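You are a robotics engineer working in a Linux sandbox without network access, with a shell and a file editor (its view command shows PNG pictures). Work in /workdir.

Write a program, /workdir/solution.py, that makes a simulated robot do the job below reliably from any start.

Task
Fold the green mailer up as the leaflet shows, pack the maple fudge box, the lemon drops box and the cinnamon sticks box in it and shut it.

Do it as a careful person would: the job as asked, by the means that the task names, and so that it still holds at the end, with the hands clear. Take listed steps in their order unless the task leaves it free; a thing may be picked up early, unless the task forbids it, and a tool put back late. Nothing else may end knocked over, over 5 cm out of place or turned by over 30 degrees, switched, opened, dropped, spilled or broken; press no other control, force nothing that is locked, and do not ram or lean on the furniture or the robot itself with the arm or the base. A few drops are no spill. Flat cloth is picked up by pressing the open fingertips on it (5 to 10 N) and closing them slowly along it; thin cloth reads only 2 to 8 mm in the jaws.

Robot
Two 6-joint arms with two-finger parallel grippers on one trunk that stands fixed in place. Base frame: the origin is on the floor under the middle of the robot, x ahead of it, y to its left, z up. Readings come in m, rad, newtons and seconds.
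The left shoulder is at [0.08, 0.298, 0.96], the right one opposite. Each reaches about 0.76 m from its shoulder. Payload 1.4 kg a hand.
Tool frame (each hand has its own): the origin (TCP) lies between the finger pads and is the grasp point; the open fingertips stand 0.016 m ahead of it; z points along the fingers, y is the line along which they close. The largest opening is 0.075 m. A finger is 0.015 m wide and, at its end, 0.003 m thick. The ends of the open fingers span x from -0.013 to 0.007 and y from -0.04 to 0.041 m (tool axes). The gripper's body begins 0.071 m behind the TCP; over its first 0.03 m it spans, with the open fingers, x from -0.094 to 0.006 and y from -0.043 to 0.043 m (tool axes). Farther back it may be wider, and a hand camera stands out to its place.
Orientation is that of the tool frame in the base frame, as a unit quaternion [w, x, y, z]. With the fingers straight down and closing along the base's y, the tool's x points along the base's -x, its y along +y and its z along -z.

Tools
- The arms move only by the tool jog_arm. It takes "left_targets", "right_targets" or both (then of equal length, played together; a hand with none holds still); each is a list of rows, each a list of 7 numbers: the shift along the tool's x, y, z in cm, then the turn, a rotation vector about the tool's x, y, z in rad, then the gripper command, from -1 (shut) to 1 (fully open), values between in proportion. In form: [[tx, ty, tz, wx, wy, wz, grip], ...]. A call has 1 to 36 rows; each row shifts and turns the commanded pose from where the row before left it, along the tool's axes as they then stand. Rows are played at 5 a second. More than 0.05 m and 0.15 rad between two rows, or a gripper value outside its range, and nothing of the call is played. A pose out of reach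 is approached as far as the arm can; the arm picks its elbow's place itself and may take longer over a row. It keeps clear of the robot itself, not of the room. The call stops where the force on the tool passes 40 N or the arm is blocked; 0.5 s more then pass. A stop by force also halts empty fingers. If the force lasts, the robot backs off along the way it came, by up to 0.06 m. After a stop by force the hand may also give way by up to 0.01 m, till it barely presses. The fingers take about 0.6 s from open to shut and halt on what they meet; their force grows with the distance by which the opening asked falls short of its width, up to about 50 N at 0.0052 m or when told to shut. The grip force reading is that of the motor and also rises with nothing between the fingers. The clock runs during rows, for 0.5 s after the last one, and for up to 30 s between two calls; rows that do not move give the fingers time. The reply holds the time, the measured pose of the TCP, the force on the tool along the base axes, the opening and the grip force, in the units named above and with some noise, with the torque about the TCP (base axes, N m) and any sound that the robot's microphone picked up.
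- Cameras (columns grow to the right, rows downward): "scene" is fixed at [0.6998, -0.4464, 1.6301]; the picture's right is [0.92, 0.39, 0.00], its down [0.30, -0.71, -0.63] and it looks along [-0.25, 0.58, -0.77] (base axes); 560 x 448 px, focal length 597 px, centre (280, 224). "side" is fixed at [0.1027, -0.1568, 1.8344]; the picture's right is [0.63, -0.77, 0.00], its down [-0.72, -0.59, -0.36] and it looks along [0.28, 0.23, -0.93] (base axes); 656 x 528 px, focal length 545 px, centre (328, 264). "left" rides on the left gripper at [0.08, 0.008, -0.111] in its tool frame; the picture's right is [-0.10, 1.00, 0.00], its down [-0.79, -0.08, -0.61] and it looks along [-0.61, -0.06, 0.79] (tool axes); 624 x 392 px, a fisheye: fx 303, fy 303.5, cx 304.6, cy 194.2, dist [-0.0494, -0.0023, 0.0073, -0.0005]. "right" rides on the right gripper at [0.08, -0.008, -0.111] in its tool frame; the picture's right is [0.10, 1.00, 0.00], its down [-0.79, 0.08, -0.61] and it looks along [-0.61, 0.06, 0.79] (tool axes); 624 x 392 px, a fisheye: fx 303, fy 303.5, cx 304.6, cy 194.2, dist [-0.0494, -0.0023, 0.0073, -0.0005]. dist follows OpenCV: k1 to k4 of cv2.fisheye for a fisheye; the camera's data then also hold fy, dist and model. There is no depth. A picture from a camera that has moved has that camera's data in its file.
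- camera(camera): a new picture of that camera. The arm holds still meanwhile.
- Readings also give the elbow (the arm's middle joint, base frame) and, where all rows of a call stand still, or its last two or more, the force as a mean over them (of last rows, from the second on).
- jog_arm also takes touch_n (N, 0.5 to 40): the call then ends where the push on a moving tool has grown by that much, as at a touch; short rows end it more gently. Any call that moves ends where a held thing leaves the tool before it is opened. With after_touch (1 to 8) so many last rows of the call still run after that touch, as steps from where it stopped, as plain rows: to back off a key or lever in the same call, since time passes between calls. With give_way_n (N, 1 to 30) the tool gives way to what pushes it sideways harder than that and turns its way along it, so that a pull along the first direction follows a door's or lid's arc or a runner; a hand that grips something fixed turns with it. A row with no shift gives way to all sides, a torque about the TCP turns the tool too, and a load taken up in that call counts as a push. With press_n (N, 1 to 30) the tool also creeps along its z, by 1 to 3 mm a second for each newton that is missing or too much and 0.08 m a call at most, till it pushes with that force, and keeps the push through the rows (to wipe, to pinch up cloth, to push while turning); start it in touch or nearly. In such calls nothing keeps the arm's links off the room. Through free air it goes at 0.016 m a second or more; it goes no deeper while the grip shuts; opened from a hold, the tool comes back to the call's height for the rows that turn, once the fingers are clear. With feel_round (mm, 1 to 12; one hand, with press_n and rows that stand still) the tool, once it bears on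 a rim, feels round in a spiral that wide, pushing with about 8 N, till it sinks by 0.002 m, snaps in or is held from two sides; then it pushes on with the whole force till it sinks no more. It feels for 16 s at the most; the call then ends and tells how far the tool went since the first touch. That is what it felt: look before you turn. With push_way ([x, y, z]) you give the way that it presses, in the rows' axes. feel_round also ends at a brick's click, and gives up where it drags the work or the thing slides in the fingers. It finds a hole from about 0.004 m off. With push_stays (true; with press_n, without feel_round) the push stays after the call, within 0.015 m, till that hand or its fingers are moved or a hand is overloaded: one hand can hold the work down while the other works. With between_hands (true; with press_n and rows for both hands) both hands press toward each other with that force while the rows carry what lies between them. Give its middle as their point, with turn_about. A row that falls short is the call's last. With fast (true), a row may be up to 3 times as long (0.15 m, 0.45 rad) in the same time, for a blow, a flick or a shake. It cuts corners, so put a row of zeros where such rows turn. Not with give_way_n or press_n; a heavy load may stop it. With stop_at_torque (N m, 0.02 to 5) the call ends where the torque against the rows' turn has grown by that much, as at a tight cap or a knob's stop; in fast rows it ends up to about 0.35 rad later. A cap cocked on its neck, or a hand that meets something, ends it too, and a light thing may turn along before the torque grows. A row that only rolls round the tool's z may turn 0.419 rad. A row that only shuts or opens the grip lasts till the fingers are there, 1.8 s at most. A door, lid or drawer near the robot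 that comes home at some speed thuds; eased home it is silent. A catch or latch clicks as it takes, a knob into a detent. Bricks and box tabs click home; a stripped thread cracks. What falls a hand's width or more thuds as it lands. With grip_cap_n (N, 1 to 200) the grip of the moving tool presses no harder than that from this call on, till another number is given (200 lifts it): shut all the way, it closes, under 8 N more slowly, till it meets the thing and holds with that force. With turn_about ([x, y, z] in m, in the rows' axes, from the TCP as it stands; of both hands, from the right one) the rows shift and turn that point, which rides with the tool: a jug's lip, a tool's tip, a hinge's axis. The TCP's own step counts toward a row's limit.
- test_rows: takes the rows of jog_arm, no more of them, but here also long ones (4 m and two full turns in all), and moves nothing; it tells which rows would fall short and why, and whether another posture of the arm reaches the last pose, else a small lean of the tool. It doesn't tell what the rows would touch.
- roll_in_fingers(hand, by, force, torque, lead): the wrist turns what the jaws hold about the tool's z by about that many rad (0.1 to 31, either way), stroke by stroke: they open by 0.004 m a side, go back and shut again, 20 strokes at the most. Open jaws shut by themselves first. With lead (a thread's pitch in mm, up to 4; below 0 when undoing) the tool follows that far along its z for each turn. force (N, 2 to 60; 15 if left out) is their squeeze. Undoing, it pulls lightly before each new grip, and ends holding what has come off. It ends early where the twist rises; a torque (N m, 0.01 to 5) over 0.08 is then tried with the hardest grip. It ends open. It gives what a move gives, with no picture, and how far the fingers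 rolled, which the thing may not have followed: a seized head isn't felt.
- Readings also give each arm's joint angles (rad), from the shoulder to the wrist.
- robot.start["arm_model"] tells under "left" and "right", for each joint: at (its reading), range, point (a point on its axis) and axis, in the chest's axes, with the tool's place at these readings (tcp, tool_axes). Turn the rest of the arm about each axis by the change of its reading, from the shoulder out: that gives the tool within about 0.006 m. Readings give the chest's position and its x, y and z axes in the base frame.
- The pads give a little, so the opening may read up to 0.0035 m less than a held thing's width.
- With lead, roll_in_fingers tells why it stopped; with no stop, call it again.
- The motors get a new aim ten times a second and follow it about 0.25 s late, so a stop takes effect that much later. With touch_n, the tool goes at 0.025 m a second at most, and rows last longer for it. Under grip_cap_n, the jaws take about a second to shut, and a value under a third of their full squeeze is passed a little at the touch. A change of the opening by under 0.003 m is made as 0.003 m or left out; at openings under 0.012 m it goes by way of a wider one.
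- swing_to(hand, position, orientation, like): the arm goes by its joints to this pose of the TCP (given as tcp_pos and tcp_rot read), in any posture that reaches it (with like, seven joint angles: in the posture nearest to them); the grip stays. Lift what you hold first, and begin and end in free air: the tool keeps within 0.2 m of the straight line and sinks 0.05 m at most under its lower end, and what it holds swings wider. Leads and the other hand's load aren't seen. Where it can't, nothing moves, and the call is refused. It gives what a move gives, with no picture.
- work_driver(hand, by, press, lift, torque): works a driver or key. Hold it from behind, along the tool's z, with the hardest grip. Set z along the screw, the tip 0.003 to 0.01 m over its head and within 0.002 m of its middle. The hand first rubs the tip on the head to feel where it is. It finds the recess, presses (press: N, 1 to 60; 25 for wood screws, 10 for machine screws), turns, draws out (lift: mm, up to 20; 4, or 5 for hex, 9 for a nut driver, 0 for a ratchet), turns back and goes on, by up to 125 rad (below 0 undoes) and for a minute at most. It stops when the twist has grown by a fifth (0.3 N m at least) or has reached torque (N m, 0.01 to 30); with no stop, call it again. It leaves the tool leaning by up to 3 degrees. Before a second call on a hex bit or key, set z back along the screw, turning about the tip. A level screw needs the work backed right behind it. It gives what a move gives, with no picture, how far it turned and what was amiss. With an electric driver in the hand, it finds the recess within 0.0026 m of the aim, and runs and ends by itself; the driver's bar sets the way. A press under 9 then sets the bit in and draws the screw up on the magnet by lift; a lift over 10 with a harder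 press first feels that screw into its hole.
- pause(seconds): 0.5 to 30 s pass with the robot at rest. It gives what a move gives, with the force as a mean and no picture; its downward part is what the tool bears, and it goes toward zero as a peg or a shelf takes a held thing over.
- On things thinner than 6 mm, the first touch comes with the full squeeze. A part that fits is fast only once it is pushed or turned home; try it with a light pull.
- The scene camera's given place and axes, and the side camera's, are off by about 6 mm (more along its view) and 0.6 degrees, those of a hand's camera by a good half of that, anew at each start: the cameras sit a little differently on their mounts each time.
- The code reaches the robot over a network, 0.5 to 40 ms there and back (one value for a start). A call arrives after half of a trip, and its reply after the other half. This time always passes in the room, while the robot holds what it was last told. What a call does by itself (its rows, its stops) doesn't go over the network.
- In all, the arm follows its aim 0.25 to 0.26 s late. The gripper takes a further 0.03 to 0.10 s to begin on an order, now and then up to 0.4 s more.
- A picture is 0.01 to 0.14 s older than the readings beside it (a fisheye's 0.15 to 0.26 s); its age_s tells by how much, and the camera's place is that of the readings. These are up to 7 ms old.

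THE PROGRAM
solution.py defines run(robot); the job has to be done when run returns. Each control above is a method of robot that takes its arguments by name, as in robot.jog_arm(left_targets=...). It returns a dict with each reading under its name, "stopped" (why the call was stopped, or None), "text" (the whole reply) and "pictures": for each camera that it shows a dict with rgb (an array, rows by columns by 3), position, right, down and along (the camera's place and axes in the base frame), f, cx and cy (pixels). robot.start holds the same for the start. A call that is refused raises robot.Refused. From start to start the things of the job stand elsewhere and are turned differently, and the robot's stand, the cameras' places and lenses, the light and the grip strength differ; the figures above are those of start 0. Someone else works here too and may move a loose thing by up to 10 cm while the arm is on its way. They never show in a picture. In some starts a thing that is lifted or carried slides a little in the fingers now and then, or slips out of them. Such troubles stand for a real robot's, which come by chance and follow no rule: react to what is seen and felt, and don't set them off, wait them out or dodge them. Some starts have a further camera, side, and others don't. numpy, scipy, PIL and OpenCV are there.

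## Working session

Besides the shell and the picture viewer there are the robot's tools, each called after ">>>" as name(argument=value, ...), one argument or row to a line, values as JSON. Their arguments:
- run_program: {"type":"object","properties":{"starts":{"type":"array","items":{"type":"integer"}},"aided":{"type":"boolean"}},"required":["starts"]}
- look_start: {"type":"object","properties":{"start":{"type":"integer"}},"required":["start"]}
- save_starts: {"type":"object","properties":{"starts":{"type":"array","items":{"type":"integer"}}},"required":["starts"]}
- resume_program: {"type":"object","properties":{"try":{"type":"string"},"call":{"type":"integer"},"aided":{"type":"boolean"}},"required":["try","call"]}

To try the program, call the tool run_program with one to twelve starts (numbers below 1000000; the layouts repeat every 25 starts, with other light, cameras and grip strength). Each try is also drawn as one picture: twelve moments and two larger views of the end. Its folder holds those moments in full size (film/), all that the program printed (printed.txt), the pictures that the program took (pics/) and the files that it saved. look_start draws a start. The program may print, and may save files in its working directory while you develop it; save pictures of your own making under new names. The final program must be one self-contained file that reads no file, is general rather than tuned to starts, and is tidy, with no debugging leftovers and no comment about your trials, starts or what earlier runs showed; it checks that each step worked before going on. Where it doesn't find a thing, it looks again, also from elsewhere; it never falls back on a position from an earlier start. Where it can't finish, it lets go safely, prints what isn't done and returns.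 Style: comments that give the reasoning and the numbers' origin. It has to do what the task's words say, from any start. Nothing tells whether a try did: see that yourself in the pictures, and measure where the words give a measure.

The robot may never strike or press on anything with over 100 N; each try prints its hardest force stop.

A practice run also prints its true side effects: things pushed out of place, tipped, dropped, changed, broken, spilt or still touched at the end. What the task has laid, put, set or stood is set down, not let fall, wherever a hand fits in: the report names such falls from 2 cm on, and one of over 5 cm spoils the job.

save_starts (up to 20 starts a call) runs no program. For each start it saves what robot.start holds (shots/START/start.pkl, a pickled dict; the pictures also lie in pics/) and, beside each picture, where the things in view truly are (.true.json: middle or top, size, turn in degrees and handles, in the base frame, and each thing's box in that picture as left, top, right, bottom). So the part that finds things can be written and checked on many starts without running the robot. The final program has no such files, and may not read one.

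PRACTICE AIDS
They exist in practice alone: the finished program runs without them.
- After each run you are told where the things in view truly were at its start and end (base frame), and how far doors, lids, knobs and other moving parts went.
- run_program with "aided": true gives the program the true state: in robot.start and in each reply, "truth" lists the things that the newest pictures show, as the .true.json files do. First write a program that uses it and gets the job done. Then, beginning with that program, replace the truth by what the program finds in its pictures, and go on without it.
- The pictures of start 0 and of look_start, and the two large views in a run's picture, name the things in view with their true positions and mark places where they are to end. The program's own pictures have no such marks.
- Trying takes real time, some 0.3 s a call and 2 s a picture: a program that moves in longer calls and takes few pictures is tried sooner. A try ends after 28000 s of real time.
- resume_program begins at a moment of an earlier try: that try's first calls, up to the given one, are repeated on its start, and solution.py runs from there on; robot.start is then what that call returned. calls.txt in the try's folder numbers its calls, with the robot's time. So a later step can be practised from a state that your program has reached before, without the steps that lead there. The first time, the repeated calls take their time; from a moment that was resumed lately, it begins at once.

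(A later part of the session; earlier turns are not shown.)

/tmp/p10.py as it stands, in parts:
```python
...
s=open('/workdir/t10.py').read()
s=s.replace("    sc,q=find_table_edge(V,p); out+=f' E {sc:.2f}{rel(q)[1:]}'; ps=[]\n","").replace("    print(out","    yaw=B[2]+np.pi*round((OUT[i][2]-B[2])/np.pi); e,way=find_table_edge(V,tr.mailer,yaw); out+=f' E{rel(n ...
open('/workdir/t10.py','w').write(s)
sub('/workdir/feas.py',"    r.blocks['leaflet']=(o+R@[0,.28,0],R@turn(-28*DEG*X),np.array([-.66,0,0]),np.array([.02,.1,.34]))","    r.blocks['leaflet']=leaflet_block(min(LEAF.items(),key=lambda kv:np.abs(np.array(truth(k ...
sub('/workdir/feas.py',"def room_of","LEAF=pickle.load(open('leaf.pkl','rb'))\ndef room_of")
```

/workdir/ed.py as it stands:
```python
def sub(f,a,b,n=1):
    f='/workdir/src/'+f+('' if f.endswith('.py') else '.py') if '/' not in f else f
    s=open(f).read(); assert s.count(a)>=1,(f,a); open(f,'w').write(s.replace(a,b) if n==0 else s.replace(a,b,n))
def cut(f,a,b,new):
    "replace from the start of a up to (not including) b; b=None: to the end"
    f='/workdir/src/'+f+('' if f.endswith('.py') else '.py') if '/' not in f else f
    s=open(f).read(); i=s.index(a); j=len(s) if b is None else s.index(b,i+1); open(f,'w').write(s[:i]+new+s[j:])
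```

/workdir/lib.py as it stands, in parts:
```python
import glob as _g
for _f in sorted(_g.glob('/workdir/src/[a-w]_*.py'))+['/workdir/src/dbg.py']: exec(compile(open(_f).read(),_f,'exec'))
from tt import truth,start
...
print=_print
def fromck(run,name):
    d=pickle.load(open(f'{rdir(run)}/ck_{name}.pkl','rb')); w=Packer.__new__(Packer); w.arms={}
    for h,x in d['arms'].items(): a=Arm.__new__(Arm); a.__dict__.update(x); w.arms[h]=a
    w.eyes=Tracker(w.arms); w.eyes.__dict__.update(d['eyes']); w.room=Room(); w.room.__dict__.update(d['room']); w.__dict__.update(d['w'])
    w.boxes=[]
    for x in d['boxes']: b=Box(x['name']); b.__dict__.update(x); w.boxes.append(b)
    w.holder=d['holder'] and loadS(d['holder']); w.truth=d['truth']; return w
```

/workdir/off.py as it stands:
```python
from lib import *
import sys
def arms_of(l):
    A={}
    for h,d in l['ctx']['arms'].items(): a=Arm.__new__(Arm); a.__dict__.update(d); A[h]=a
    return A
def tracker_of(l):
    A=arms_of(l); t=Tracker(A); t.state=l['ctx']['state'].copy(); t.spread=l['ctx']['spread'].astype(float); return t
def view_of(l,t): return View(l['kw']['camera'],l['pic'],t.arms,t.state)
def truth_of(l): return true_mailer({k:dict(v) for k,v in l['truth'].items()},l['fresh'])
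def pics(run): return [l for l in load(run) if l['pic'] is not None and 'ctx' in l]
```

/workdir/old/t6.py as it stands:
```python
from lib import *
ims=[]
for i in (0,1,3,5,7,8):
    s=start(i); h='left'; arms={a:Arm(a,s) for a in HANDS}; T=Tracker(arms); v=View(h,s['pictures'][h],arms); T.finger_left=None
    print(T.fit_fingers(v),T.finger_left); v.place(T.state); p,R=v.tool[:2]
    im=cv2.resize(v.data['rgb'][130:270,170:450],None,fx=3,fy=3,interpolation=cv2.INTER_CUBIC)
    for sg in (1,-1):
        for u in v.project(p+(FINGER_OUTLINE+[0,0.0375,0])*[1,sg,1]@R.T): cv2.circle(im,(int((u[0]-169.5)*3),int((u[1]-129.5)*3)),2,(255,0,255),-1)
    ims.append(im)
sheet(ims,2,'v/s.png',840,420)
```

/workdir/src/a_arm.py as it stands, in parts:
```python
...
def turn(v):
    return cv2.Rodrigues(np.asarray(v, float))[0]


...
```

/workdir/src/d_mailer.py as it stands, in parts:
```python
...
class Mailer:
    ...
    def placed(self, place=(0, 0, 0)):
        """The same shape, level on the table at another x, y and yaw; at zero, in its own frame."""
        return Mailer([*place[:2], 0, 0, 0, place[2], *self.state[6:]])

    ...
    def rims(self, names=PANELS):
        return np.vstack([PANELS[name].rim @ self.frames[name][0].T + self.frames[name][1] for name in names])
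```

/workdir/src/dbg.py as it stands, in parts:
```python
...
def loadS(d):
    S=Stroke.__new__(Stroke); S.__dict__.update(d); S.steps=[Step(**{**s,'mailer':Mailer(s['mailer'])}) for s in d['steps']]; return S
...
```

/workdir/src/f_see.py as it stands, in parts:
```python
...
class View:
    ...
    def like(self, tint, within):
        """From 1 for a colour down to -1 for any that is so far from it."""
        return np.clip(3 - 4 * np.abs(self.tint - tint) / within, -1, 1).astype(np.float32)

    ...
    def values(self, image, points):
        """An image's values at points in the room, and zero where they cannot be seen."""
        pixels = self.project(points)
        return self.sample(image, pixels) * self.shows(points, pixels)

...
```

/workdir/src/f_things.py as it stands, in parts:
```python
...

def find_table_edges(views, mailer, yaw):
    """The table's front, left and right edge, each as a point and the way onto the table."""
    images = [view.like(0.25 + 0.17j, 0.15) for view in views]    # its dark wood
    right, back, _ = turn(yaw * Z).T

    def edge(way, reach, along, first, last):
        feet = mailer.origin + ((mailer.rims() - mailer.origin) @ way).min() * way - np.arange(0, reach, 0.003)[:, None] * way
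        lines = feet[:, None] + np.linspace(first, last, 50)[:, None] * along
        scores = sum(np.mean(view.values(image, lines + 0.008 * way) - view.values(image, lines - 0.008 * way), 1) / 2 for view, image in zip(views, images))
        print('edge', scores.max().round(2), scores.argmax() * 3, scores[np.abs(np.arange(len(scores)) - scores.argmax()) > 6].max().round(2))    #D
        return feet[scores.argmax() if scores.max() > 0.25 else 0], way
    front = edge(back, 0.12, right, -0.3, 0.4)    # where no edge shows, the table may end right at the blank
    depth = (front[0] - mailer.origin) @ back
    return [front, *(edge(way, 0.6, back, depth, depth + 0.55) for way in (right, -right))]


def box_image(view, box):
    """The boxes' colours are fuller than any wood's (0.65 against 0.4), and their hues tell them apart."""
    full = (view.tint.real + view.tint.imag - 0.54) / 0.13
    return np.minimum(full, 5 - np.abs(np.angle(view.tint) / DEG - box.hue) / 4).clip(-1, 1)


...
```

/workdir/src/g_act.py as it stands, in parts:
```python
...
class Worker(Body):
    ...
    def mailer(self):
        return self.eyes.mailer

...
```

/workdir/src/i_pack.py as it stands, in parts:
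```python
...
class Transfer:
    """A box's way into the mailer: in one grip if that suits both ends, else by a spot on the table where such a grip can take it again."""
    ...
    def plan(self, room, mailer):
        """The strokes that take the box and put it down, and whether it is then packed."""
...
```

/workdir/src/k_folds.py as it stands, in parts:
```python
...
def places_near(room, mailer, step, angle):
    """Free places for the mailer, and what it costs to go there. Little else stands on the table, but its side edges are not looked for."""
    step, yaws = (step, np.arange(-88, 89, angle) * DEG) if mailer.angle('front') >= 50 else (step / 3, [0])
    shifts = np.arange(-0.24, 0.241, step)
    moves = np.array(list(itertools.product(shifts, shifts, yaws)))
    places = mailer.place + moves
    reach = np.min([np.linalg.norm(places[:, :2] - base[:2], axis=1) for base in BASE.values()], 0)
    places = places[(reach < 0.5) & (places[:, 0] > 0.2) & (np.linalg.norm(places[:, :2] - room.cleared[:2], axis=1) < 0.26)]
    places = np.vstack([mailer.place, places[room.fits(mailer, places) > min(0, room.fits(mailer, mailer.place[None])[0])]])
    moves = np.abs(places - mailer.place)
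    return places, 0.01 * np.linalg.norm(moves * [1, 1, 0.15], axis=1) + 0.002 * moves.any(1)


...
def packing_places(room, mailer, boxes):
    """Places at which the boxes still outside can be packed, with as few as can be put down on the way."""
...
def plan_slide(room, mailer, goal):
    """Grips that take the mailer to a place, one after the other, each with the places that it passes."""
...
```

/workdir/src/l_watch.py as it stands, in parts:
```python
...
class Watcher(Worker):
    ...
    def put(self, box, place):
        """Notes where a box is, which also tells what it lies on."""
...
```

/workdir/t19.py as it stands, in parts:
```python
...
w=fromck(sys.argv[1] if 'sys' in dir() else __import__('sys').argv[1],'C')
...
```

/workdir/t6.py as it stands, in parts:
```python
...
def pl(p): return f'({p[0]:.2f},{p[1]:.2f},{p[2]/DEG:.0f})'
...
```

```bash
cd /workdir && cat t21.py && OMP_NUM_THREADS=1 python t21.py 2>&1 | tail -60
```

```text
from off import *
import glob
ims=[]
for d in sorted(glob.glob('runs/059_*'))+glob.glob('runs/060_start17')+glob.glob('runs/060_start8'):
    run=d[6:8]+':'+d.split('start')[1]; w=fromck(run,'calib'); n=pickle.load(open(d+'/ck_calib.pkl','rb'))['n']
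    V=[View(l['kw']['camera'],l['pic'],arms_of(l),w.eyes.state) for l in pics(run) if l['n']<=n]
    o,ax,_,_=w.room.blocks['board']; yaw=np.arctan2(*w.room.edge[1][1::-1])-np.pi/2; R=turn(yaw*Z); lem=np.array(w.truth['lemon drops box']['centre'])
    out=[]; _p=print; import builtins
    globals()['print']=lambda *a:out.append(a[1:]); find_table_edges.__globals__['print']=globals()['print']
    E=find_table_edges(V,w.mailer,yaw); globals()['print']=_p; find_table_edges.__globals__['print']=_p
    print(run,len(V),'mailer u',round((w.mailer.origin-lem)@R[:,0],2),'v',round((E[0][0]-lem)@R[:,1],3),'u',round((E[1][0]-lem)@R[:,0],3),round((E[2][0]-lem)@R[:,0],3),[tuple(map(float,o)) for o in out])
    if run in('59:4','59:7','59:0','59:9'):
        g=np.mgrid[0.55:-0.35:-0.004,-1.1:0.4:0.004]; P=lem*[1,1,0]+TABLE*Z+g[1][...,None]*R[:,0]+g[0][...,None]*R[:,1]
        s=sum(v.values(v.like(0.25+0.17j,0.15),P) for v in V); ims.append(cv2.cvtColor(np.clip(128+40*s,0,255).astype(np.uint8),cv2.COLOR_GRAY2RGB))
sheet(ims,2,'v/s.png',562,338)
59:0 6 mailer u -0.4 v -0.201 u -0.861 0.182 [(1.3899999856948853, 45.0, 0.14000000059604645), (0.6600000262260437, 216.0, 0.20000000298023224), (1.899999976158142, 336.0, 0.7699999809265137)]
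59:1 6 mailer u -0.38 v -0.194 u -0.855 0.198 [(1.7400000095367432, 36.0, 0.25), (0.7400000095367432, 231.0, 0.14000000059604645), (2.2699999809265137, 330.0, 0.699999988079071)]
59:11 6 mailer u -0.35 v -0.168 u -0.858 0.201 [(0.27000001072883606, 42.0, 0.15000000596046448), (1.590000033378601, 261.0, 0.3700000047683716), (1.5099999904632568, 306.0, 0.6299999952316284)]
59:13 6 mailer u -0.36 v -0.193 u -0.855 0.194 [(1.0199999809265137, 27.0, 0.30000001192092896), (0.36000001430511475, 255.0, 0.07999999821186066), (0.9700000286102295, 321.0, 0.75)]
59:2 6 mailer u -0.37 v -0.2 u -0.867 0.178 [(0.7200000286102295, 27.0, 0.07000000029802322), (0.5099999904632568, 252.0, 0.27000001072883606), (1.2100000381469727, 306.0, 0.3499999940395355)]
59:23 6 mailer u -0.32 v -0.193 u -0.85 0.201 [(1.659999966621399, 45.0, 0.3499999940395355), (0.8899999856948853, 288.0, 0.2199999988079071), (2.7100000381469727, 282.0, 1.0099999904632568)]
59:3 6 mailer u -0.38 v -0.191 u -0.856 0.19 [(1.4800000190734863, 75.0, 0.20000000298023224), (0.5699999928474426, 237.0, 0.2199999988079071), (2.2300000190734863, 327.0, 0.5699999928474426)]
59:4 6 mailer u -0.39 v -0.195 u -0.866 0.184 [(1.5199999809265137, 36.0, 0.10000000149011612), (1.5800000429153442, 228.0, 0.46000000834465027), (1.4800000190734863, 330.0, 0.7200000286102295)]
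59:5 6 mailer u -0.37 v -0.197 u -0.609 0.19 [(1.7100000381469727, 33.0, 0.11999999731779099), (0.15000000596046448, 249.0, 0.12999999523162842), (2.4800000190734863, 312.0, 0.6299999952316284)]
59:6 6 mailer u -0.39 v -0.193 u -0.862 0.191 [(1.8899999856948853, 42.0, 0.28999999165534973), (0.5600000023841858, 225.0, 0.25999999046325684), (1.4299999475479126, 342.0, 0.6000000238418579)]
59:7 6 mailer u -0.36 v -0.202 u -0.867 0.184 [(1.4700000286102295, 48.0, 0.4000000059604645), (0.6499999761581421, 264.0, 0.6499999761581421), (1.309999942779541, 300.0, 0.7099999785423279)]
59:9 6 mailer u -0.42 v -0.188 u -0.889 0.181 [(0.7699999809265137, 33.0, 0.4099999964237213), (1.399999976158142, 219.0, 0.8299999833106995), (1.4800000190734863, 360.0, 0.6200000047683716)]
60:17 6 mailer u -0.43 v -0.19 u -0.866 0.181 [(1.7599999904632568, 24.0, 0.15000000596046448), (0.7300000190734863, 192.0, 0.10999999940395355), (2.299999952316284, 372.0, 0.7799999713897705)]
60:8 6 mailer u -0.33 v -0.192 u -0.859 0.192 [(1.9600000381469727, 48.0, 0.23999999463558197), (0.6100000143051147, 288.0, 0.6000000238418579), (2.0399999618530273, 279.0, 0.6100000143051147)]
```

```bash
cd /workdir && python - <<'E'
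from ed import *
cut('f_things.py','def find_table_edges','def box_image','''def find_table_edges(views, mailer, yaw, width=1.05):
    """The table's front, left and right edge, each as a point and the way onto the table."""
    images = [view.like(0.25 + 0.17j, 0.15) for view in views]    # its dark wood
    right, back, _ = turn(yaw * Z).T

    def sharpness(feet, way, along, first, last):
        lines = feet[:, None] + np.linspace(first, last, 50)[:, None] * along
        return sum(np.mean(view.values(image, lines + 0.008 * way) - view.values(image, lines - 0.008 * way), 1) / 2 for view, image in zip(views, images))
    depths = ((mailer.rims() - mailer.origin) @ back).min() - np.arange(0, 0.12, 0.003)
    scores = sharpness(mailer.origin + depths[:, None] * back, back, right, -0.3, 0.4)
    depth = depths[scores.argmax() if scores.max() > 0.25 else 0]    # where no edge shows, the table may end right at the blank
    middles = mailer.origin + np.arange(-0.28, 0.28, 0.003)[:, None] * right
    middle = middles[np.argmax(sum(sharpness(middles - width / 2 * way, way, back, depth, depth + 0.55) for way in (right, -right)))]
    return [(mailer.origin + depth * back, back), *((middle - (width / 2 - 0.02) * way, way) for way in (right, -right))]


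''')
sub('k_folds.py','Little else stands on the table, but its side edges are not looked for.','Little else stands on the table.')
sub('dbg.py',"w.holder=d['holder'] and loadS(d['holder'])\n    return","w.holder=d['holder'] and loadS(d['holder']); shim(w)\n    return")
open('src/dbg.py','a').write('''def shim(w):
    if not w.room.edges and hasattr(w.room,'edge'): w.room.edges=[w.room.edge]
    if 'board' in w.room.blocks:
        for b in w.boxes:
            if b.place is not None and not b.packed: w.put(b,b.place)
''')
sub('/workdir/lib.py',"w.truth=d['truth']; return w","w.truth=d['truth']; shim(w); return w")
E
OMP_NUM_THREADS=1 python t21.py 2>&1 | tail -16; cat t19.py; OMP_NUM_THREADS=1 python t19.py 60:8
```

```text
59:0 6 mailer u -0.4 v -0.201 u -0.845 0.165 []
59:1 6 mailer u -0.38 v -0.194 u -0.833 0.177 []
59:11 6 mailer u -0.35 v -0.168 u -0.836 0.174 []
59:13 6 mailer u -0.36 v -0.193 u -0.836 0.174 []
59:2 6 mailer u -0.37 v -0.2 u -0.85 0.16 []
59:23 6 mailer u -0.32 v -0.193 u -0.83 0.18 []
59:3 6 mailer u -0.38 v -0.191 u -0.839 0.171 []
59:4 6 mailer u -0.39 v -0.195 u -0.847 0.163 []
59:5 6 mailer u -0.37 v -0.197 u -0.839 0.171 []
59:6 6 mailer u -0.39 v -0.193 u -0.843 0.167 []
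59:7 6 mailer u -0.36 v -0.202 u -0.844 0.166 []
59:9 6 mailer u -0.42 v -0.188 u -0.847 0.163 []
60:17 6 mailer u -0.43 v -0.19 u -0.849 0.161 []
60:8 6 mailer u -0.33 v -0.192 u -0.838 0.172 []
from lib import *
w=fromck(sys.argv[1] if 'sys' in dir() else __import__('sys').argv[1],'C')
m=w.mailer; print(m.place,{n:round(m.angle(n)) for n in CREASES})
t=true_mailer(w.truth); print(t.place,{n:round(t.angle(n)) for n in CREASES})
for k,b in w.room.blocks.items(): print(k,b[0],b[2],b[3])
for b in w.boxes: print(b.name,b.place,b.bottom,b.packed,true_box(w.truth,b.name).place)
print(w.room.edge,w.room.cleared)
for lv,b in enumerate(w.boxes):
    T=Transfer(m,b,lv); print(b.name,len(T.fetch.kept),len(T.stack.kept),T.price(w.room,m),{h:(T.fetching[h].max(),T.stacking[h].max()) for h in HANDS})
    if not len(T.stack.kept): why(T.stack)
[0.3947 0.1738 -1.459] {'front': 89, 'back': 89, 'lid': -35, 'tuck': 1, 'front ear L': 90, 'back ear L': 90, 'wing L': 2, 'outer L': 90, 'top L': 79, 'inner L': 101, 'front ear R': 90, 'back ear R': 90, 'wing R': -1, 'outer R': 90, 'top R': 79, 'inner R': 101}
[0.402 0.177 -1.431] {'front': 89, 'back': 89, 'lid': -36, 'tuck': 0, 'front ear L': 90, 'back ear L': 90, 'wing L': 1, 'outer L': 90, 'top L': 81, 'inner L': 98, 'front ear R': 90, 'back ear R': 90, 'wing R': -2, 'outer R': 90, 'top R': 81, 'inner R': 99}
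leaflet [0.7204 0.3275 0.75] [-0.222 -0.008 0] [0.222 0.12 0.31]
board [0.6424 -0.03846 0.75] [-0.078 -0.133 0] [0.078 0.133 0.016]
maple fudge [0.5844 -0.1005 0.766] [-0.0575 -0.026 0] [0.0575 0.026 0.016]
lemon drops [0.6464 -0.03446 0.766] [-0.05 -0.027 0] [0.05 0.027 0.016]
cinnamon sticks [0.7044 0.02954 0.766] [-0.054 -0.0225 0] [0.054 0.0225 0.016]
maple fudge [0.5844 -0.1005 2.409] 0.766 False [0.584 -0.102 -0.7679]
lemon drops [0.6464 -0.03446 2.304] 0.766 False [0.643 -0.035 -0.7854]
cinnamon sticks [0.7044 0.02954 2.304] 0.766 False [0.706 0.027 -0.7854]
(array([0.2748, 0.06194, 0.75]), array([0.7071, 0.7071, 0])) [0.4004 0.1875 -0.7613]
maple fudge 336 70 0.013999302828295038 {'left': (np.float64(0.004200000000000012), np.float64(0.004000697171704961)), 'right': (np.float64(0.005399999999999679), np.float64(-0.0038683005698203457))}
lemon drops 336 146 0.015372666504789786 {'left': (np.float64(8.125790463600971e-05), np.float64(0.009303129434675348)), 'right': (np.float64(-1.0), np.float64(0.004380583967351826))}
cinnamon sticks 336 212 1.012 {'left': (np.float64(-1.0), np.float64(0.012)), 'right': (np.float64(-1.0), np.float64(0.0106))}
```

```bash
cd /workdir && cat > t22.py <<'E'
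from lib import *
import sys
for run in sys.argv[1:]:
    w=fromck(run,'C'); m=w.mailer; t=time.time()
    for k,p in enumerate(packing_places(w.room,m,w.boxes)):
        legs=plan_slide(w.room,m,p)
        print(run,m.place,p,legs and [s.hand for s,_ in legs],round(time.time()-t),[(pl[0].hand,round(pl[0].score*1000),pl[2]) for lv,b in enumerate(w.boxes) for pl in [Transfer(m,b,lv).plan(w.room,m.placed(p))]])
        if legs is not None: break
    else: print(run,'none',round(time.time()-t))
E
OMP_NUM_THREADS=1 python t22.py 60:8 60:0; cat t6.py; cat feas.py
```

```text
60:8 [0.3947 0.1738 -1.459] [0.3947 0.2138 -1.075] ['left'] 17 [('right', 5, False), ('left', 3, False), ('left', 1, True)]
60:0 [0.3151 0.2048 -1.277] [0.2751 0.2048 -1.661] ['right'] 22 [('right', -1, True), ('left', 3, True), ('left', 3, True)]
from feas import *
def pl(p): return f'({p[0]:.2f},{p[1]:.2f},{p[2]/DEG:.0f})'
def reloc(r,m,places):
    for k,p in enumerate(places):
        legs=plan_slide(r,m,p)
        if legs is not None: return m.placed(p),(pl(p)+(f'k{k}' if k else '')+''.join(l[0].hand[0].upper() for l in legs) if legs else '')
    return None,''
def room_for(r,m,folds):
    for n in sorted({len(folds),(len(folds)+1)//2,1})[::-1]:
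        q,s=reloc(r,m,folding_places(r,m,folds[:n]))
        if q: return q,s+(f'n{n}' if n<len(folds) else '')+' '
    return m.placed([.35,.2,-1.5]),'FAIL '
for i in map(int,sys.argv[1:]):
    t=truth(i); r=room_of(t); m=FLAT.placed(r.cleared); out=[pl(m.place)]
    boxes=[true_box(t,n) for n in BOXES]
    for name,folds in (('F',FRONT),('A',WALLS),('B',RIGHT_SIDE),('C',None),('D',LID)):
        t0=time.time()
        if folds:
            m,s=room_for(r,m,folds)
            for k,f in enumerate(folds):
                for _ in range(2):
                    sh=m.placed(); q,a,b=best_pair(r,f.jobs(sh),f.holds and f.holds(sh),m.place,f.hands)
                    if a or _: break
                    m,x=room_for(r,m,folds[k:]); s+=' '+x
                s+=(a.hand[0]+f'{q*1000:.0f}' if a else '?'); m=m.bent(f.result)
        else:
            q,s=reloc(r,m,packing_places(r,m,boxes)); m=q or m
            for lv,b in enumerate(boxes):
                x=Transfer(m,b,lv).plan(r,m); s+=(x[0].hand[0]+f'{x[0].score*1000:.0f}'+('' if x[2] else '*')) if x else '?'; r=r.without(b.name)
        out.append(f'{name} {s} {time.time()-t0:.0f}s')
    print(i,' | '.join(out),flush=True)
from lib import *
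import sys,time
LEAF=pickle.load(open('leaf.pkl','rb'))
def room_of(t):
    l=t['lemon drops box']; o=np.array([*l['centre'][:2],TABLE]); R=turn(l['yaw']*DEG*Z); r=Room()
    r.blocks['board']=(o,R,np.array([-.078,-.133,0]),np.array([.078,.133,.016]))
    for n in BOXES: r.blocks[n]=true_box(t,n).block()
    c=t["green mailer"]; r.cleared=np.array([*c["centre"][:2],c["yaw"]*DEG])
    r.blocks['leaflet']=leaflet_block(min(LEAF.items(),key=lambda kv:np.abs(np.array(truth(kv[0])['green mailer']['centre'])-c['centre']).sum())[1])
    r.edges=[(o+R@[0,-.19,0],R@Y),(o+R@[-.85,0,0],R@X),(o+R@[.2,0,0],-R@X)]; return r
FLAT=Mailer(np.zeros(6+len(CREASES)))
def grid(i,m=FLAT):
    t=truth(i); r=room_of(t); c=t['green mailer']; p0=np.array([*c['centre'][:2],c['yaw']*DEG])
    P=np.array([p0+[x,y,a*DEG] for x in np.arange(-.18,.19,.03) for y in np.arange(-.18,.19,.03) for a in range(-75,76,15)])
    return r,p0,P[(r.fits(m,P)>0)|(np.abs(P-p0).sum(1)<1e-6)]
def cost(P,p0): return np.hypot(*(P-p0)[:,:2].T)+0.15*np.abs((P-p0)[:,2])
def sc(r,jobs,P,hands=HANDS): return np.max([j.rank(r,h,P).max(1,initial=-1) for j in jobs for h in hands],0)
TRAYM=FLAT.bent({'front':89,'back':89,'lid':-38,**{f'{p} {s}':a for p,a in(('front ear',89.5),('back ear',89.5),('outer',90),('top',79),('inner',101)) for s in 'LR'}})
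```

```bash
cd /workdir && cat x_p.py; cat runs/062*/notes.txt | tail -40
```

```text
def roll(self, stroke, press=18):
    width = self.arms[stroke.hand].width; A=self.arms[stroke.hand]
    self.note('shut', stroke, self.rolled(stroke, 0, width, 0))
    stroke.shift = -self.miss(stroke, self.rolled(stroke, 0, width, 0))
    arc = [self.rolled(stroke, a, width, np.interp(a, [8, 28], [press, 10]), 0.1, True) for a in np.r_[np.arange(2, 16, 2), np.linspace(16, PINCH_ROLL, 10)]]
    for k in range(0,len(arc),2):
        self.follow(stroke,arc[k:k+2],grip_cap_n=9 if k<4 else 20); t=tm(self.robot); p,R=A.pose(); s=np.sign(R[:,1]@t.axes[:,1])
        tip=lambda g:(self.mailer.axes.T@(p+R@[0,g*s*A.width/2,TIP]-self.mailer.origin)*1000).round(1)
        say(self.robot.n,'in',tip(-1),'out',tip(1),'w',round(A.width*1000,1),'g',self.reply[stroke.hand+'_grip_force'],'roll',round(np.arcsin(s*R[2,1])/DEG,1),[float(round(t.angle(n),1)) for n in('back','back ear R','back ear L','lid')],'tilt',self.robot.truth['green mailer']['tilt'],loc(self,t.origin)[:2])
        if A.width<width-0.02: break
    snap(self,stroke.hand); raise SystemExit
Hands.roll=roll
def main(w):
    restore(w)
    try: w.make(WALLS[2],WALLS[3:])
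    except SystemExit: pass
--- back pinch left 9
  173 touch: off [0 2 0] w 75.1 F [0 1 4] front=67 innerL~23 innerR=20 moved [-3 0 1]
felt 0.4
  176 shut: off [-2 5 -2] w 64.8 F [3 2 18]  moved [-3 0 1]
177 in [111.8 60.3 1.7] out [113.1 125.1 4.2] w 64.8 g 7.5 roll 2.2 [3.3, 3.5, 0.3, -0.0] tilt 0 [-3 -0.1]
178 in [111.7 59.7 1.9] out [112.8 124.1 8.7] w 64.8 g 6.9 roll 6.0 [6.2, 6.5, 0.3, -0.0] tilt 0 [-3 -0.1]
179 in [111.8 60.7 1.9] out [112.9 123 12.9] w 63.3 g 16.1 roll 10.0 [10.1, 4.6, 0.3, -0.0] tilt 0 [-3 -0.1]
180 in [111.9 60.6 1.9] out [112.9 122.1 16.6] w 63.3 g 16.2 roll 13.5 [13.5, 4.3, 0.3, -0.0] tilt 0 [-3 -0.1]
181 in [111.6 59.5 2.9] out [112 118.7 25.4] w 63.3 g 16.8 roll 20.8 [20.7, 6.0, 0.3, -0.0] tilt 0 [-3 -1.1]
182 in [111.8 59 3.2] out [112.3 114.7 33.4] w 63.3 g 16.6 roll 28.5 [28.4, 5.9, 0.3, -0.0] tilt 0 [-3 -1.1]
183 in [111.7 58.4 3.5] out [111.7 109.4 40.9] w 63.3 g 16.4 roll 36.3 [36.2, 5.4, 0.3, -0.0] tilt 0 [-3 -1.1]
184 in [111.8 57.1 3.1] out [111.3 103.4 46.3] w 63.3 g 16.9 roll 43.0 [42.9, 5.3, 0.3, -0.0] tilt 0 [-3 -1.1]
185 in [110.1 57.9 2.3] out [110.3 100.6 49] w 63.3 g 17.4 roll 47.5 [47.3, 4.6, 0.3, -0.0] tilt 1 [-3 -1.1]
calls 186 wall 25 cpu 1
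```

```bash
cd /workdir && grep -n -A45 "roll_strip" runs/060_start17/notes.txt | tail -90
```

```text
306-   722 see0 275/360 ['outer R 50'] [-8 13 1]  | outerR=52 topR=36 innerR=72
307:--- outer R roll_strip right 12
308-   look 725 right 1 NO MATCH [0 0 0] [-8 13 1] 
309-   look 727 right 3  [0 3 3] [-8 13 1] 
310-  734 arc: off [-2 -1 1] F [1 -2 2] Ft [-3 -3 -5]  moved [13 7 -1]
311-  735 arc: off [-2 -1 -2] F [1 -1 -3] Ft [-2 -3 -3]  moved [13 7 -1]
312-  737 arc: off [0 1 0] F [2 1 -4] Ft [-1 -4 -3]  moved [13 7 -1]
313-  739 arc: off [-1 1 1] F [1 -1 -3] Ft [-1 -5 -3]  moved [13 7 -1]
314-  742 arc: off [-1 1 0] F [1 -2 -2] Ft [2 -7 -3]  moved [13 7 -1]
315-  745 arc: off [2 -2 -3] w 35.3 F [4 -5 0] Ft [3 -5 -2]  moved [13 7 -1]
316-  747 arc: off [-5 0 -1] w 74.4 F [6 -5 0] Ft [11 -11 -3]  moved [13 7 -1]
317-  749 arc: off [-3 5 0] w 74.4 F [7 -7 -1] Ft [27 -24 -9]  moved [13 7 -1]
318-  750 arc: off [6 -2 -3] w 74.4 F [7 -6 -2] Ft [45 -39 -13]  moved [13 7 -1]
319-  752 arc: off [2 2 1] w 74.7 F [3 -2 2] Ft [30 -26 -8] innerR=74 moved [13 7 -1]
320-  754 arc: off [13 -2 3] rot [0 -3 1] w 75.0 F [0 5 4] Ft [20 -19 -7] feR=87 outerR=36 topR=44 innerR=80 moved [13 7 -1]
321-  755 arc: off [23 -3 8] rot [0 -4 1] w 61.7 F [5 3 10] Ft [12 -13 -8] feR=85 outerR=32 topR=50 innerR=75 moved [12 6 -1]
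322-  756 arc: off [19 -2 12] rot [-1 -4 0] w 50.8 F [-3 6 10] Ft [19 -20 -12] feR=82 outerR=27 topR=75 innerR=51 moved [10 6 -1]
323-  757 arc: off [8 -2 13] w 40.3 F [-2 3 10] Ft [8 -11 -13] feR=81 outerR=24 topR=144 innerR=-22 moved [10 6 -1]
324-  758 arc: off [17 -3 10] w 38.7 F [10 0 17] Ft [7 -12 -14]  moved [10 6 -1]
325-  lag right 78 [0.05 0.1 0.02 -0.25 0.1 -0.1]
326-  759 shut: off [17 -3 10] w 38.4 F [13 -1 18] Ft [7 -12 -14]  moved [10 6 -1]
327-  763 shut: off [9 -3 -1] w 21.4 F [8 -7 1] Ft [4 -4 -1] beR=85 outerR=-5 topR=140 innerR=14 moved [11 6 -1]
328-  767 shut: off [8 -3 -1] w 20.1 F [10 -7 2] Ft [11 -10 -2] feR=83 beR=92 topR=139 innerR=16 moved [11 6 -1]
329-  771 shut: off [9 -4 -1] w 21.1 F [4 -3 0] Ft [12 -10 -2]  TILT2 moved [11 6 -1]
330-  775 shut: off [8 -5 -1] w 18.9 F [10 -8 0] Ft [-4 3 0] outerR=-3 moved [12 6 -1]
331-   785 see0 254/362 ['outer R 18'] [-7 13 1] innerR:18>72 | outerR=16 topR=82
332:--- outer R roll_strip right 12
333-   look 788 right 1  [-1 3 3] [-7 14 1] innerR:18>72
334-  795 arc: off [-2 -1 1] F [2 -4 3] Ft [-3 -1 -6]  moved [14 6 -1]
335-  796 arc: off [-2 0 -2] F [0 0 -4] Ft [-2 0 -4]  moved [14 6 -1]
336-  798 arc: off [-1 0 0] F [1 0 -3] Ft [-2 -2 -4]  moved [14 6 -1]
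337-  800 arc: off [-2 0 1] F [1 1 -3] Ft [-1 -2 -3]  moved [14 6 -1]
338-  803 arc: off [-2 -1 0] F [1 0 -4] Ft [0 -4 -2]  moved [14 6 -1]
339-  806 arc: off [3 -1 -4] w 34.7 F [4 -4 0] Ft [4 -6 -2]  moved [14 6 -1]
340-  808 arc: off [-3 1 -1] w 75.0 F [5 -6 -1] Ft [10 -10 -3]  moved [14 6 -1]
341-  810 arc: off [1 1 -1] w 75.0 F [7 -7 -1] Ft [37 -32 -12]  moved [14 6 -1]
342-  811 arc: off [11 -4 -4] w 75.0 F [9 -7 -1] Ft [36 -31 -10]  moved [14 6 -1]
343-  813 arc: off [4 1 -4] w 75.0 F [9 -5 -1] Ft [60 -51 -16] outerR=12 topR=91 innerR=25 moved [14 6 -1]
344-  815 arc: off [0 -1 2] w 75.0 F [-8 8 0] Ft [48 -41 -10] outerR=9 topR=99 innerR=31 moved [14 6 -1]
345-  816 arc: off [0 -2 3] w 61.1 F [1 1 3] Ft [13 -11 -2] feR=84 topR=107 innerR=37 moved [14 6 -1]
346-  817 arc: off [-3 -1 5] w 48.4 F [-8 5 0] Ft [27 -23 -5] feR=90 outerR=7 topR=111 innerR=41 moved [14 6 -1]
347-  818 arc: off [-1 1 -2] w 36.3 F [-7 6 -1] Ft [18 -16 -3] beR=93 outerR=0 innerR=44 moved [14 6 -1]
348-  819 arc: off [0 4 2] w 9.9 F [10 -7 2] Ft [8 -7 -2] outerR=4 topR=113 moved [14 6 -1]
349-  820 shut: off [-3 3 3] w 2.2 F [10 -7 1] Ft [9 -8 -2] beR=90 outerR=7 topR=82 innerR=17 moved [14 6 -1]
350-   827 see0 302/419 ['outer R 11'] [-8 13 1] innerR:17>68 | front=91
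351:--- outer R roll_strip right 12
352-right hand  row 2 (row 2: joint 4 at its end (1 is at the shoulder); short by 0.004 m and 0.0 rad)
353-  lag right 179 [-0.56 -0.74 1.82 -1.46 0.75 0.35]
354-While folding the outer R: the right arm was stopped on its way.
355-   833 see0 299/417 ['outer R 10'] [-8 12 1] innerR:17>72 | 
356:--- outer R roll_strip right 12
357-   look 836 right 1  [0 1 2] [-8 13 1] innerR:17>72
358-  842 arc: off [-1 1 1] F [3 -4 2]  moved [13 7 -1]
359-  843 arc: off [1 0 -4] F [0 -1 -3]  moved [13 7 -1]
360-  845 arc: off [0 2 0] F [0 1 -4]  moved [13 7 -1]
361-  847 arc: off [0 -1 0] F [0 0 -3] Ft [0 3 1]  moved [13 7 -1]
362-  850 arc: off [1 1 0] F [1 -1 -2] Ft [-1 4 1]  moved [13 7 -1]
363-  853 arc: off [5 -2 -4] w 35.3 F [4 -5 -1] Ft [-1 3 1]  moved [13 7 -1]
364-  855 arc: off [-2 0 0] w 75.0 F [5 -6 0] Ft [-3 4 2]  moved [13 7 -1]
365-  857 arc: off [6 -2 -2] w 75.0 F [9 -8 -2]  moved [13 7 -1]
366-  858 arc: off [8 -1 -1] w 75.0 F [6 -4 1] Ft [15 -13 -5]  moved [13 7 -1]
367-  860 arc: off [2 1 1] w 75.0 F [1 1 2] Ft [23 -20 -7]  moved [13 7 -1]
368-  862 arc: off [-2 -1 -1] w 75.0 F [-4 3 1] Ft [14 -11 -3]  moved [13 7 -1]
369-  863 arc: off [0 -3 -6] w 58.9 F [6 -5 1] Ft [3 -2 0]  moved [13 7 -1]
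370-  864 arc: off [-3 0 3] w 48.0 F [-10 7 -1] Ft [6 -5 -1]  moved [13 7 -1]
371-  865 arc: off [-2 0 -1] w 36.0 F [-8 8 -1] Ft [3 -2 0]  moved [13 7 -1]
372-  866 arc: off [-3 0 0] w 9.9 F [10 -7 0]  moved [13 7 -1]
373-  867 shut: off [-1 2 1] w 2.2 F [10 -8 0]  moved [13 7 -1]
374-   874 see0 291/422 ['outer R 10'] [-8 13 1] innerR:17>74 | 
375:--- outer R roll_strip right 12
376-   look 877 right 1  [-1 2 2] [-8 13 1] innerR:17>74
377-  881 arc: off [0 1 1] F [3 -4 3]  moved [14 7 -1]
378-  882 arc: off [0 1 -3] F [1 0 -4]  moved [14 7 -1]
379-  884 arc: off [0 2 1] F [0 0 -3]  moved [14 7 -1]
380-  886 arc: off [0 1 1] F [0 0 -3] Ft [0 4 0]  moved [14 7 -1]
381-  889 arc: off [1 -1 -2] F [1 1 -3] Ft [0 3 0]  moved [14 7 -1]
382-  892 arc: off [3 -2 -3] w 35.0 F [4 -6 0] Ft [-1 4 0]  moved [14 7 -1]
383-  894 arc: off [-3 1 0] w 74.7 F [6 -5 0]  moved [14 7 -1]
384-  896 arc: off [0 2 -1] w 74.7 F [8 -6 -1] Ft [16 -14 -6]  moved [14 7 -1]
385-  897 arc: off [8 0 -4] w 74.7 F [8 -7 0] Ft [30 -26 -9] outerR=5 moved [14 7 -1]
386-  899 arc: off [-1 4 4] w 74.7 F [2 0 2] Ft [12 -10 -4] outerR=7 moved [14 7 -1]
387-  901 arc: off [-2 2 5] w 74.7 F [-1 -1 2] Ft [4 -3 -3]  moved [14 7 -1]
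388-  902 arc: off [3 -2 -8] w 59.8 F [0 2 1] Ft [9 -7 -2]  moved [14 7 -1]
389-  903 arc: off [-1 1 -1] w 48.0 F [-8 8 -1] Ft [12 -11 -2]  moved [14 7 -1]
390-  904 arc: off [-1 1 -1] w 36.0 F [-9 7 -1]  moved [14 7 -1]
391-  905 arc: off [-5 -1 0] w 9.9 F [8 -6 -1] Ft [4 -3 -1] feR=87 moved [14 7 -1]
392-  906 shut: off [-2 -1 0] w 2.2 F [2 -2 1] Ft [4 -3 0]  moved [14 7 -1]
393-   913 see0 296/437 ['outer R 10'] [-8 13 1] innerR:17>74 | 
394-FAILED the outer R does not stay folded
395-calls 913 wall 1231 cpu 49
```

```bash
cd /workdir && sed -n 262,306p runs/060_start17/notes.txt; grep -n -B3 -A28 "outer L roll_strip" runs/060_start0/notes.txt | head -80
```

```text
   look 614 right 1  [1 2 3] [-8 12 1] 
  620 arc: off [7 3 -4] F [5 -4 5] Ft [-3 -1 0] innerR=9 moved [13 8 -1]
  621 arc: off [16 3 -11] rot [0 -3 -2] F [7 -1 -4] Ft [-5 -2 1] outerL=90 moved [11 8 -1]
  623 arc: off [-9 -4 1] F [0 0 -3] Ft [-2 -4 -1] topL=81 innerL=99 outerR=2 topR=7 innerR=32 moved [4 7 -1]
  625 arc: off [-10 -4 5] F [1 0 -3] Ft [2 -5 1] outerR=14 innerR=30 moved [4 7 -1]
  628 arc: off [2 -1 -2] F [3 -1 -3] outerR=19 topR=11 innerR=39 moved [4 7 -1]
  631 arc: off [-2 0 1] w 35.0 F [4 -6 0] outerR=38 topR=14 innerR=55 moved [4 7 -1]
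  633 arc: off [-3 2 4] w 74.4 F [7 -4 0] outerR=59 innerR=68 moved [4 7 -2]
  635 arc: off [5 2 -1] w 74.4 F [8 -5 0] Ft [-3 1 1] outerR=63 innerR=82 moved [4 7 -1]
  636 arc: off [10 1 -2] w 74.4 F [10 -6 0] Ft [4 -4 -2] topR=13 innerR=97 moved [4 7 -1]
  638 arc: off [-1 1 3] w 74.4 F [4 -2 3] Ft [8 -7 -4] outerR=76 innerR=102 moved [4 7 -1]
  640 arc: off [-5 1 14] w 74.1 F [-2 1 14] Ft [15 -12 -9] beR=100 outerR=79 topR=9 innerR=110 moved [4 7 -1]
  641 arc: off [-17 0 21] rot [1 4 0] w 60.5 F [2 -2 12] Ft [9 -6 -10] beR=111 outerR=84 moved [4 7 -1]
  642 arc: off [-29 3 23] rot [2 6 1] w 48.0 F [-7 0 11] Ft [7 -3 -10] beR=109 outerR=87 innerR=115 moved [4 7 -1]
  643 arc: off [-17 3 6] rot [1 4 0] w 38.4 F [-4 -1 4] Ft [2 1 -8] beR=90 outerR=90 topR=18 innerR=138 moved [7 7 -1]
  644 arc: off [-3 6 -5] w 13.0 F [3 -4 7] Ft [6 -2 -7] topR=47 innerR=126 moved [11 8 -1]
  645 shut: off [0 5 -6] w 8.4 F [0 -1 3] Ft [6 -2 -7] topR=57 innerR=122 moved [11 8 -1]
  lag right 76 [0 0.1 0.07 0.03 0.03 0]
  lag right 84 [0 0.11 0.07 0.01 0.03 0]
  lag right 93 [0 0.13 0.08 -0.01 0.04 0]
  lag right 102 [0 0.15 0.08 -0.03 0.05 0]
  654 down27 clicks 0: off [2 2 -11] w 8.4 F [0 0 26] Ft [11 -6 -19] topR=59 innerR=121 moved [11 8 -1]
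  658 shut: off [-3 0 1] w 8.4 F [6 -5 1] Ft [5 -3 0]  moved [11 8 -1]
  lag right 83 [-0.02 0.14 0.06 -0.14 -0.04 -0.01]
  lag right 87 [-0.02 0.14 0.06 -0.12 -0.02 -0.02]
Stopped: stopped in row 1 (right hand): the force on the tool passed its limit 
  668 down27 clicks 0: off [-4 7 -15] w 9.0 F [0 1 2] topR=65 innerR=115 moved [10 9 -1]
  672 shut: off [-2 1 1] w 8.4 F [-2 2 3] Ft [5 -3 0] topR=57 innerR=122 moved [13 10 0]
  lag right 82 [-0.01 0.15 0.06 -0.15 -0.04 -0.02]
  lag right 93 [-0.02 0.16 0.06 -0.18 -0.04 -0.02]
  681 down27 clicks 0: off [1 -2 -7] w 8.4 F [4 -6 31] Ft [5 -1 -21] topR=59 innerR=120 moved [13 10 0]
  lag right 12 [0.01 0.03 -0.01 0.03 0 -0.02]
Stopped: stopped in row 2 (right hand): the held thing left the tool; the comma
  lag left 25 [0.01 0.04 0.02 0.03 -0.01 -0.03]
Stopped: stopped in row 2 (right hand): the held thing left the tool; the comma
  687 shut: off [1 1 2] w 8.4 F [-2 3 2]  moved [14 8 0]
  lag right 87 [0.01 0.16 0.05 -0.17 0 -0.03]
  lag right 93 [0 0.17 0.06 -0.2 0.01 -0.04]
  696 down27 clicks 0: off [2 0 -6] w 8.4 F [6 -6 31] Ft [5 -3 -22]  moved [14 8 0]
  lag right 42 [-0.01 -0.07 -0.04 0.14 0.01 0.01]
Stopped: stopped in row 2 (right hand): the force on the tool passed its limit 
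  703 shut: off [1 -3 0] w 8.1 F [5 -3 -3] Ft [4 -3 1] topR=58 innerR=122 moved [15 6 -1]
  lag right 81 [-0.01 0.15 0.05 -0.24 -0.06 -0.02]
  712 down27 clicks 0: off [2 -4 -6] w 8.4 F [2 -6 29] Ft [-1 3 -21] topR=59 moved [15 6 -1]
   722 see0 275/360 ['outer R 50'] [-8 13 1]  | outerR=52 topR=36 innerR=72
174-  434 nudged: off [2 -6 -1] F [-1 -5 2]  moved [-1 12 0]
175-   439 see0 455/542 ['front 92'] [-13 0 1] beR:-37>-33 | 
176-CKPT A10 call 439 clock 630.1 wall 579
177:--- outer L roll_strip left 10
178-   look 442 left 1  [-2 0 -1] [-13 -2 1] 
179-table 0.0012
180-  447 arc: off [-3 -1 1] F [-7 3 -3] Ft [3 -1 0] innerL=14 moved [-3 11 -1]
181-  448 arc: off [-11 3 1] F [-8 2 -2] topL=2 innerL=21 moved [-3 11 -1]
182-  450 arc: off [0 0 0] F [-8 2 -3] Ft [5 -2 0] outerL=5 topL=7 innerL=31 moved [-3 11 -1]
183-  452 arc: off [3 0 3] F [-7 3 -2] outerL=8 outerR=2 TILT3 moved [-3 11 -1]
184-  455 arc: off [-3 -1 -1] F [-5 2 -1] Ft [4 -1 -1] outerL=12 topL=10 innerL=39 outerR=4 topR=-2 TILT6 moved [-3 11 -1]
185-  458 arc: off [2 0 2] w 34.8 F [-6 2 0] front~91 back~88 feL=88 beL=86 outerL=58 topL=8 innerL=31 outerR=1 moved [-3 11 -1]
186-  460 arc: off [2 1 2] w 75.0 F [-5 3 1] Ft [2 -2 -4] beL=89 outerL=86 topL=6 innerL=28 moved [-3 11 -1]
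187-  462 arc: off [-4 4 2] w 74.8 F [-3 3 2] Ft [2 -3 -4] feL=90 outerL=90 topL=12 innerL=38 moved [-3 11 -1]
188-  463 arc: off [-3 4 2] w 74.8 F [-4 -1 5] Ft [1 -3 -4] topL=24 innerL=48 moved [-3 11 -1]
189-  465 arc: off [-1 3 1] w 74.8 F [-3 0 4] Ft [0 -2 -4] topL=47 innerL=50 moved [-3 11 -1]
190-  467 arc: off [6 -1 2] w 75.0 F [1 1 5] Ft [0 -2 -4] topL=68 moved [-3 11 -1]
191-  468 arc: off [3 -1 1] w 60.1 F [-2 0 5] Ft [0 -3 -3] outerL=87 topL=79 innerL=56 moved [-3 11 -1]
192-  469 arc: off [8 -2 1] w 48.4 F [3 1 4] Ft [-2 -3 -3] topL=81 innerL=65 outerR=-1 moved [-3 11 -1]
193-  470 arc: off [9 -3 -1] w 35.9 F [5 -3 0] Ft [-3 -3 -2] outerL=89 innerL=79 moved [-3 11 -1]
194-  471 arc: off [-1 -1 2] w 9.2 F [-2 5 -1] topL=71 innerL=109 outerR=-3 moved [-3 11 -1]
195-  472 shut: off [-1 -1 1] w 8.6 F [-1 2 0]  moved [-3 11 -1]
196-  KEY 478 heard click, click
197-  478 down18 clicks 2: off [-2 3 -16] w 9.7 F [1 -5 18] Ft [-2 3 -19] topL=82 innerL=98 outerR=-0 moved [-3 11 -1]
198-   485 see0 422/527 ['outer L 88'] [-12 -1 0] innerL:98>86 | 
199-CKPT Ar call 485 clock 676.8 wall 628
200-CKPT B call 486 clock 681.2 wall 631
201-relocate [0.322 0.204] -72 ['left']
202-   look 489 left 1  [-1 -1 0] [-12 -1 0] 
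203-  495 hold: off [1 0 0] w 2.4 F [-1 2 0] Ft [-1 -3 -1] back~89 lid~-32 innerR=11 moved [-3 14 0]
204-  496 slid: off [0 -3 0] w 2.4 F [-4 -2 1] Ft [-3 -1 -1]  moved [58 -6 24]
205-   503 see0 280/358 [] [-12 -1 1]  | 
```

```bash
cd /workdir && cat src/a_arm.py | sed -n 1,60p; cat src/c_shape.py
```

```text
import copy
import functools
import itertools
import time

import cv2
import numpy as np
from scipy.ndimage import gaussian_filter, map_coordinates
from scipy.optimize import minimize
from scipy.spatial.distance import cdist
from scipy.spatial.transform import Rotation, Slerp

X, Y, Z = np.eye(3)
HANDS = ('left', 'right')
DEG = np.pi / 180


class Failed(Exception):
    """A step that could not be done."""


class Moved(Failed):
    """A thing is not where it was, so the step was not begun."""


def turn(v):
    return cv2.Rodrigues(np.asarray(v, float))[0]


def turn_of(R):
    return Rotation.from_matrix(R).as_rotvec()


def unit(v):
    v = np.asarray(v, float)
    return v / np.linalg.norm(v, axis=-1, keepdims=True)


def dot(a, b):
    return (a * b).sum(-1)


def other(hand):
    return 'left' if hand == 'right' else 'right'


# ---------------------------------------------------------------- the arms
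# Link lengths (m) and joint ranges (rad) are those of robot.start["arm_model"].
# Joints here: azimuth, shoulder, elbow, wrist pitch, wrist lean, roll.
BASE = {'left': np.array([0.06, 0.3, 0.96]), 'right': np.array([0.06, -0.3, 0.96])}
SHOULDER, UPPER, FORE, BEND, WRIST = 0.02, 0.264, 0.2522, 0.24, 0.074
TCP_OFF = np.array([0.044, 0, 0.1663])
Q_LOW = np.array([-2.58, -1.535, 0.30, -1.535, -1.535, -2.059])
Q_HIGH = np.array([2.58, 2.059, 3.054, 1.535, 1.535, 2.059])


def forward(hand, q):
    """TCP, tool axes, and each joint's place and axis, for any stack of joint vectors."""
    q = np.asarray(q, float)
    az, sh, el, pitch, lean, roll = (q[..., i, None] for i in range(6))


# ------------------------------------------------------- the robot's shape
# Measured on pictures that one hand took of the other (mm, tool axes). A finger is a
# fin: at each depth behind its tip it has a thickness and reaches that far to -x.
TIP = 0.016
FIN = np.array([[0, 2.5, -5], [5, 4, -9], [10, 5, -13], [20, 8, -23], [30, 11, -33], [40, 14, -43],
                [50, 17.5, -54], [60, 21, -70], [70, 25, -94], [85, 25, -94]])
FINGER = np.array([[x, y, 16 - depth] for depth, thick, back in FIN
                   for x in np.linspace(6, back, 2 + int(depth // 18)) for y in (0, thick)]) / 1000
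FINGER_EDGES = np.array([[x, y, 16 - depth] for depth in np.arange(0, 70, 2.5)
                         for x in (6, np.interp(depth, FIN[:, 0], FIN[:, 2]))
                         for y in (0, np.interp(depth, FIN[:, 0], FIN[:, 1]))]) / 1000
RAIL = np.array([[-96, -58, -71], [9, 58, -55]]) / 1000    # the plate and racks that the fingers run on
RAIL_POINTS = np.array([[x, y, z] for x in np.linspace(*RAIL[:, 0], 4) for y in np.linspace(*RAIL[:, 1], 5) for z in RAIL[:, 2]])
HAND_BALLS = np.array([[x, y, -84, 16] for x in (-8, -44, -80) for y in (-30, 0, 30)]
                      + [[-44, 0, z, 32] for z in (-115, -145, -175, -200)] + [[-78, 0, -118, 22]]
                      + [[15, 0, -100, 9], [35, 0, -103, 9], [55, 0, -105, 9], [84, 0, -114, 21]]) / 1000


def finger_points(p, R, opening):
    both = np.vstack([(FINGER + opening / 2 * Y) * [1, side, 1] for side in (1, -1)])
    return p[..., None, :] + both @ np.swapaxes(R, -1, -2)


def hand_corners(p, R, opening):
    """Enough points of the fingers and their rail to keep them off large things."""
    half = np.array([[6, 2.5, 16], [-5, 2.5, 16], [6, 11, -14], [-33, 11, -14], [-62, 19, -39]]) / 1000 + opening / 2 * Y
    half = np.vstack([half, np.array([[x, 58, z] for x in (9, -43, -96) for z in (-55, -71)]) / 1000])
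    return p[..., None, :] + np.vstack([half, half * [1, -1, 1]]) @ np.swapaxes(R, -1, -2)


def arm_balls(hand, q):
    """Balls that cover the hand's body, the wrist motors and the two long links."""
    p, R, at, axes = forward(hand, q)
    shoulder, elbow, wrist, roll = (at[..., i, :] for i in range(1, 5))
    across, hinge = axes[..., 3, :], axes[..., 4, :]
    balls = [(roll + 0.045 * hinge, 0.034), (roll + 0.072 * hinge, 0.036), (wrist + 0.05 * hinge, 0.036),
             (wrist + 0.012 * across, 0.038), (wrist - 0.012 * across, 0.038)]
    balls += [(elbow + k * (wrist - elbow), r) for k, r in ((0, 0.05), (0.2, 0.055), (0.4, 0.045), (0.6, 0.04), (0.8, 0.038))]
    balls += [(shoulder + k * (elbow - shoulder), 0.042) for k in (0.4, 0.7)]
    centres = np.concatenate([p[..., None, :] + HAND_BALLS[:, :3] @ np.swapaxes(R, -1, -2),
                              np.stack([c for c, _ in balls], -2)], -2)
    return centres, np.r_[HAND_BALLS[:, 3], [r for _, r in balls]]


def box_gap(points, low, high, origin=0 * Z, axes=np.eye(3)):
    """Signed distance from points to a box."""
    d = np.abs(axes.T @ points.reshape(-1, 3).T - (origin @ axes + np.add(low, high) / 2)[:, None]) - np.subtract(high, low)[:, None] / 2
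    inside = np.minimum(d.max(0), 0)
    np.maximum(d, 0, out=d)
    return (np.sqrt(np.einsum('ij,ij->j', d, d)) + inside).reshape(points.shape[:-1])
```

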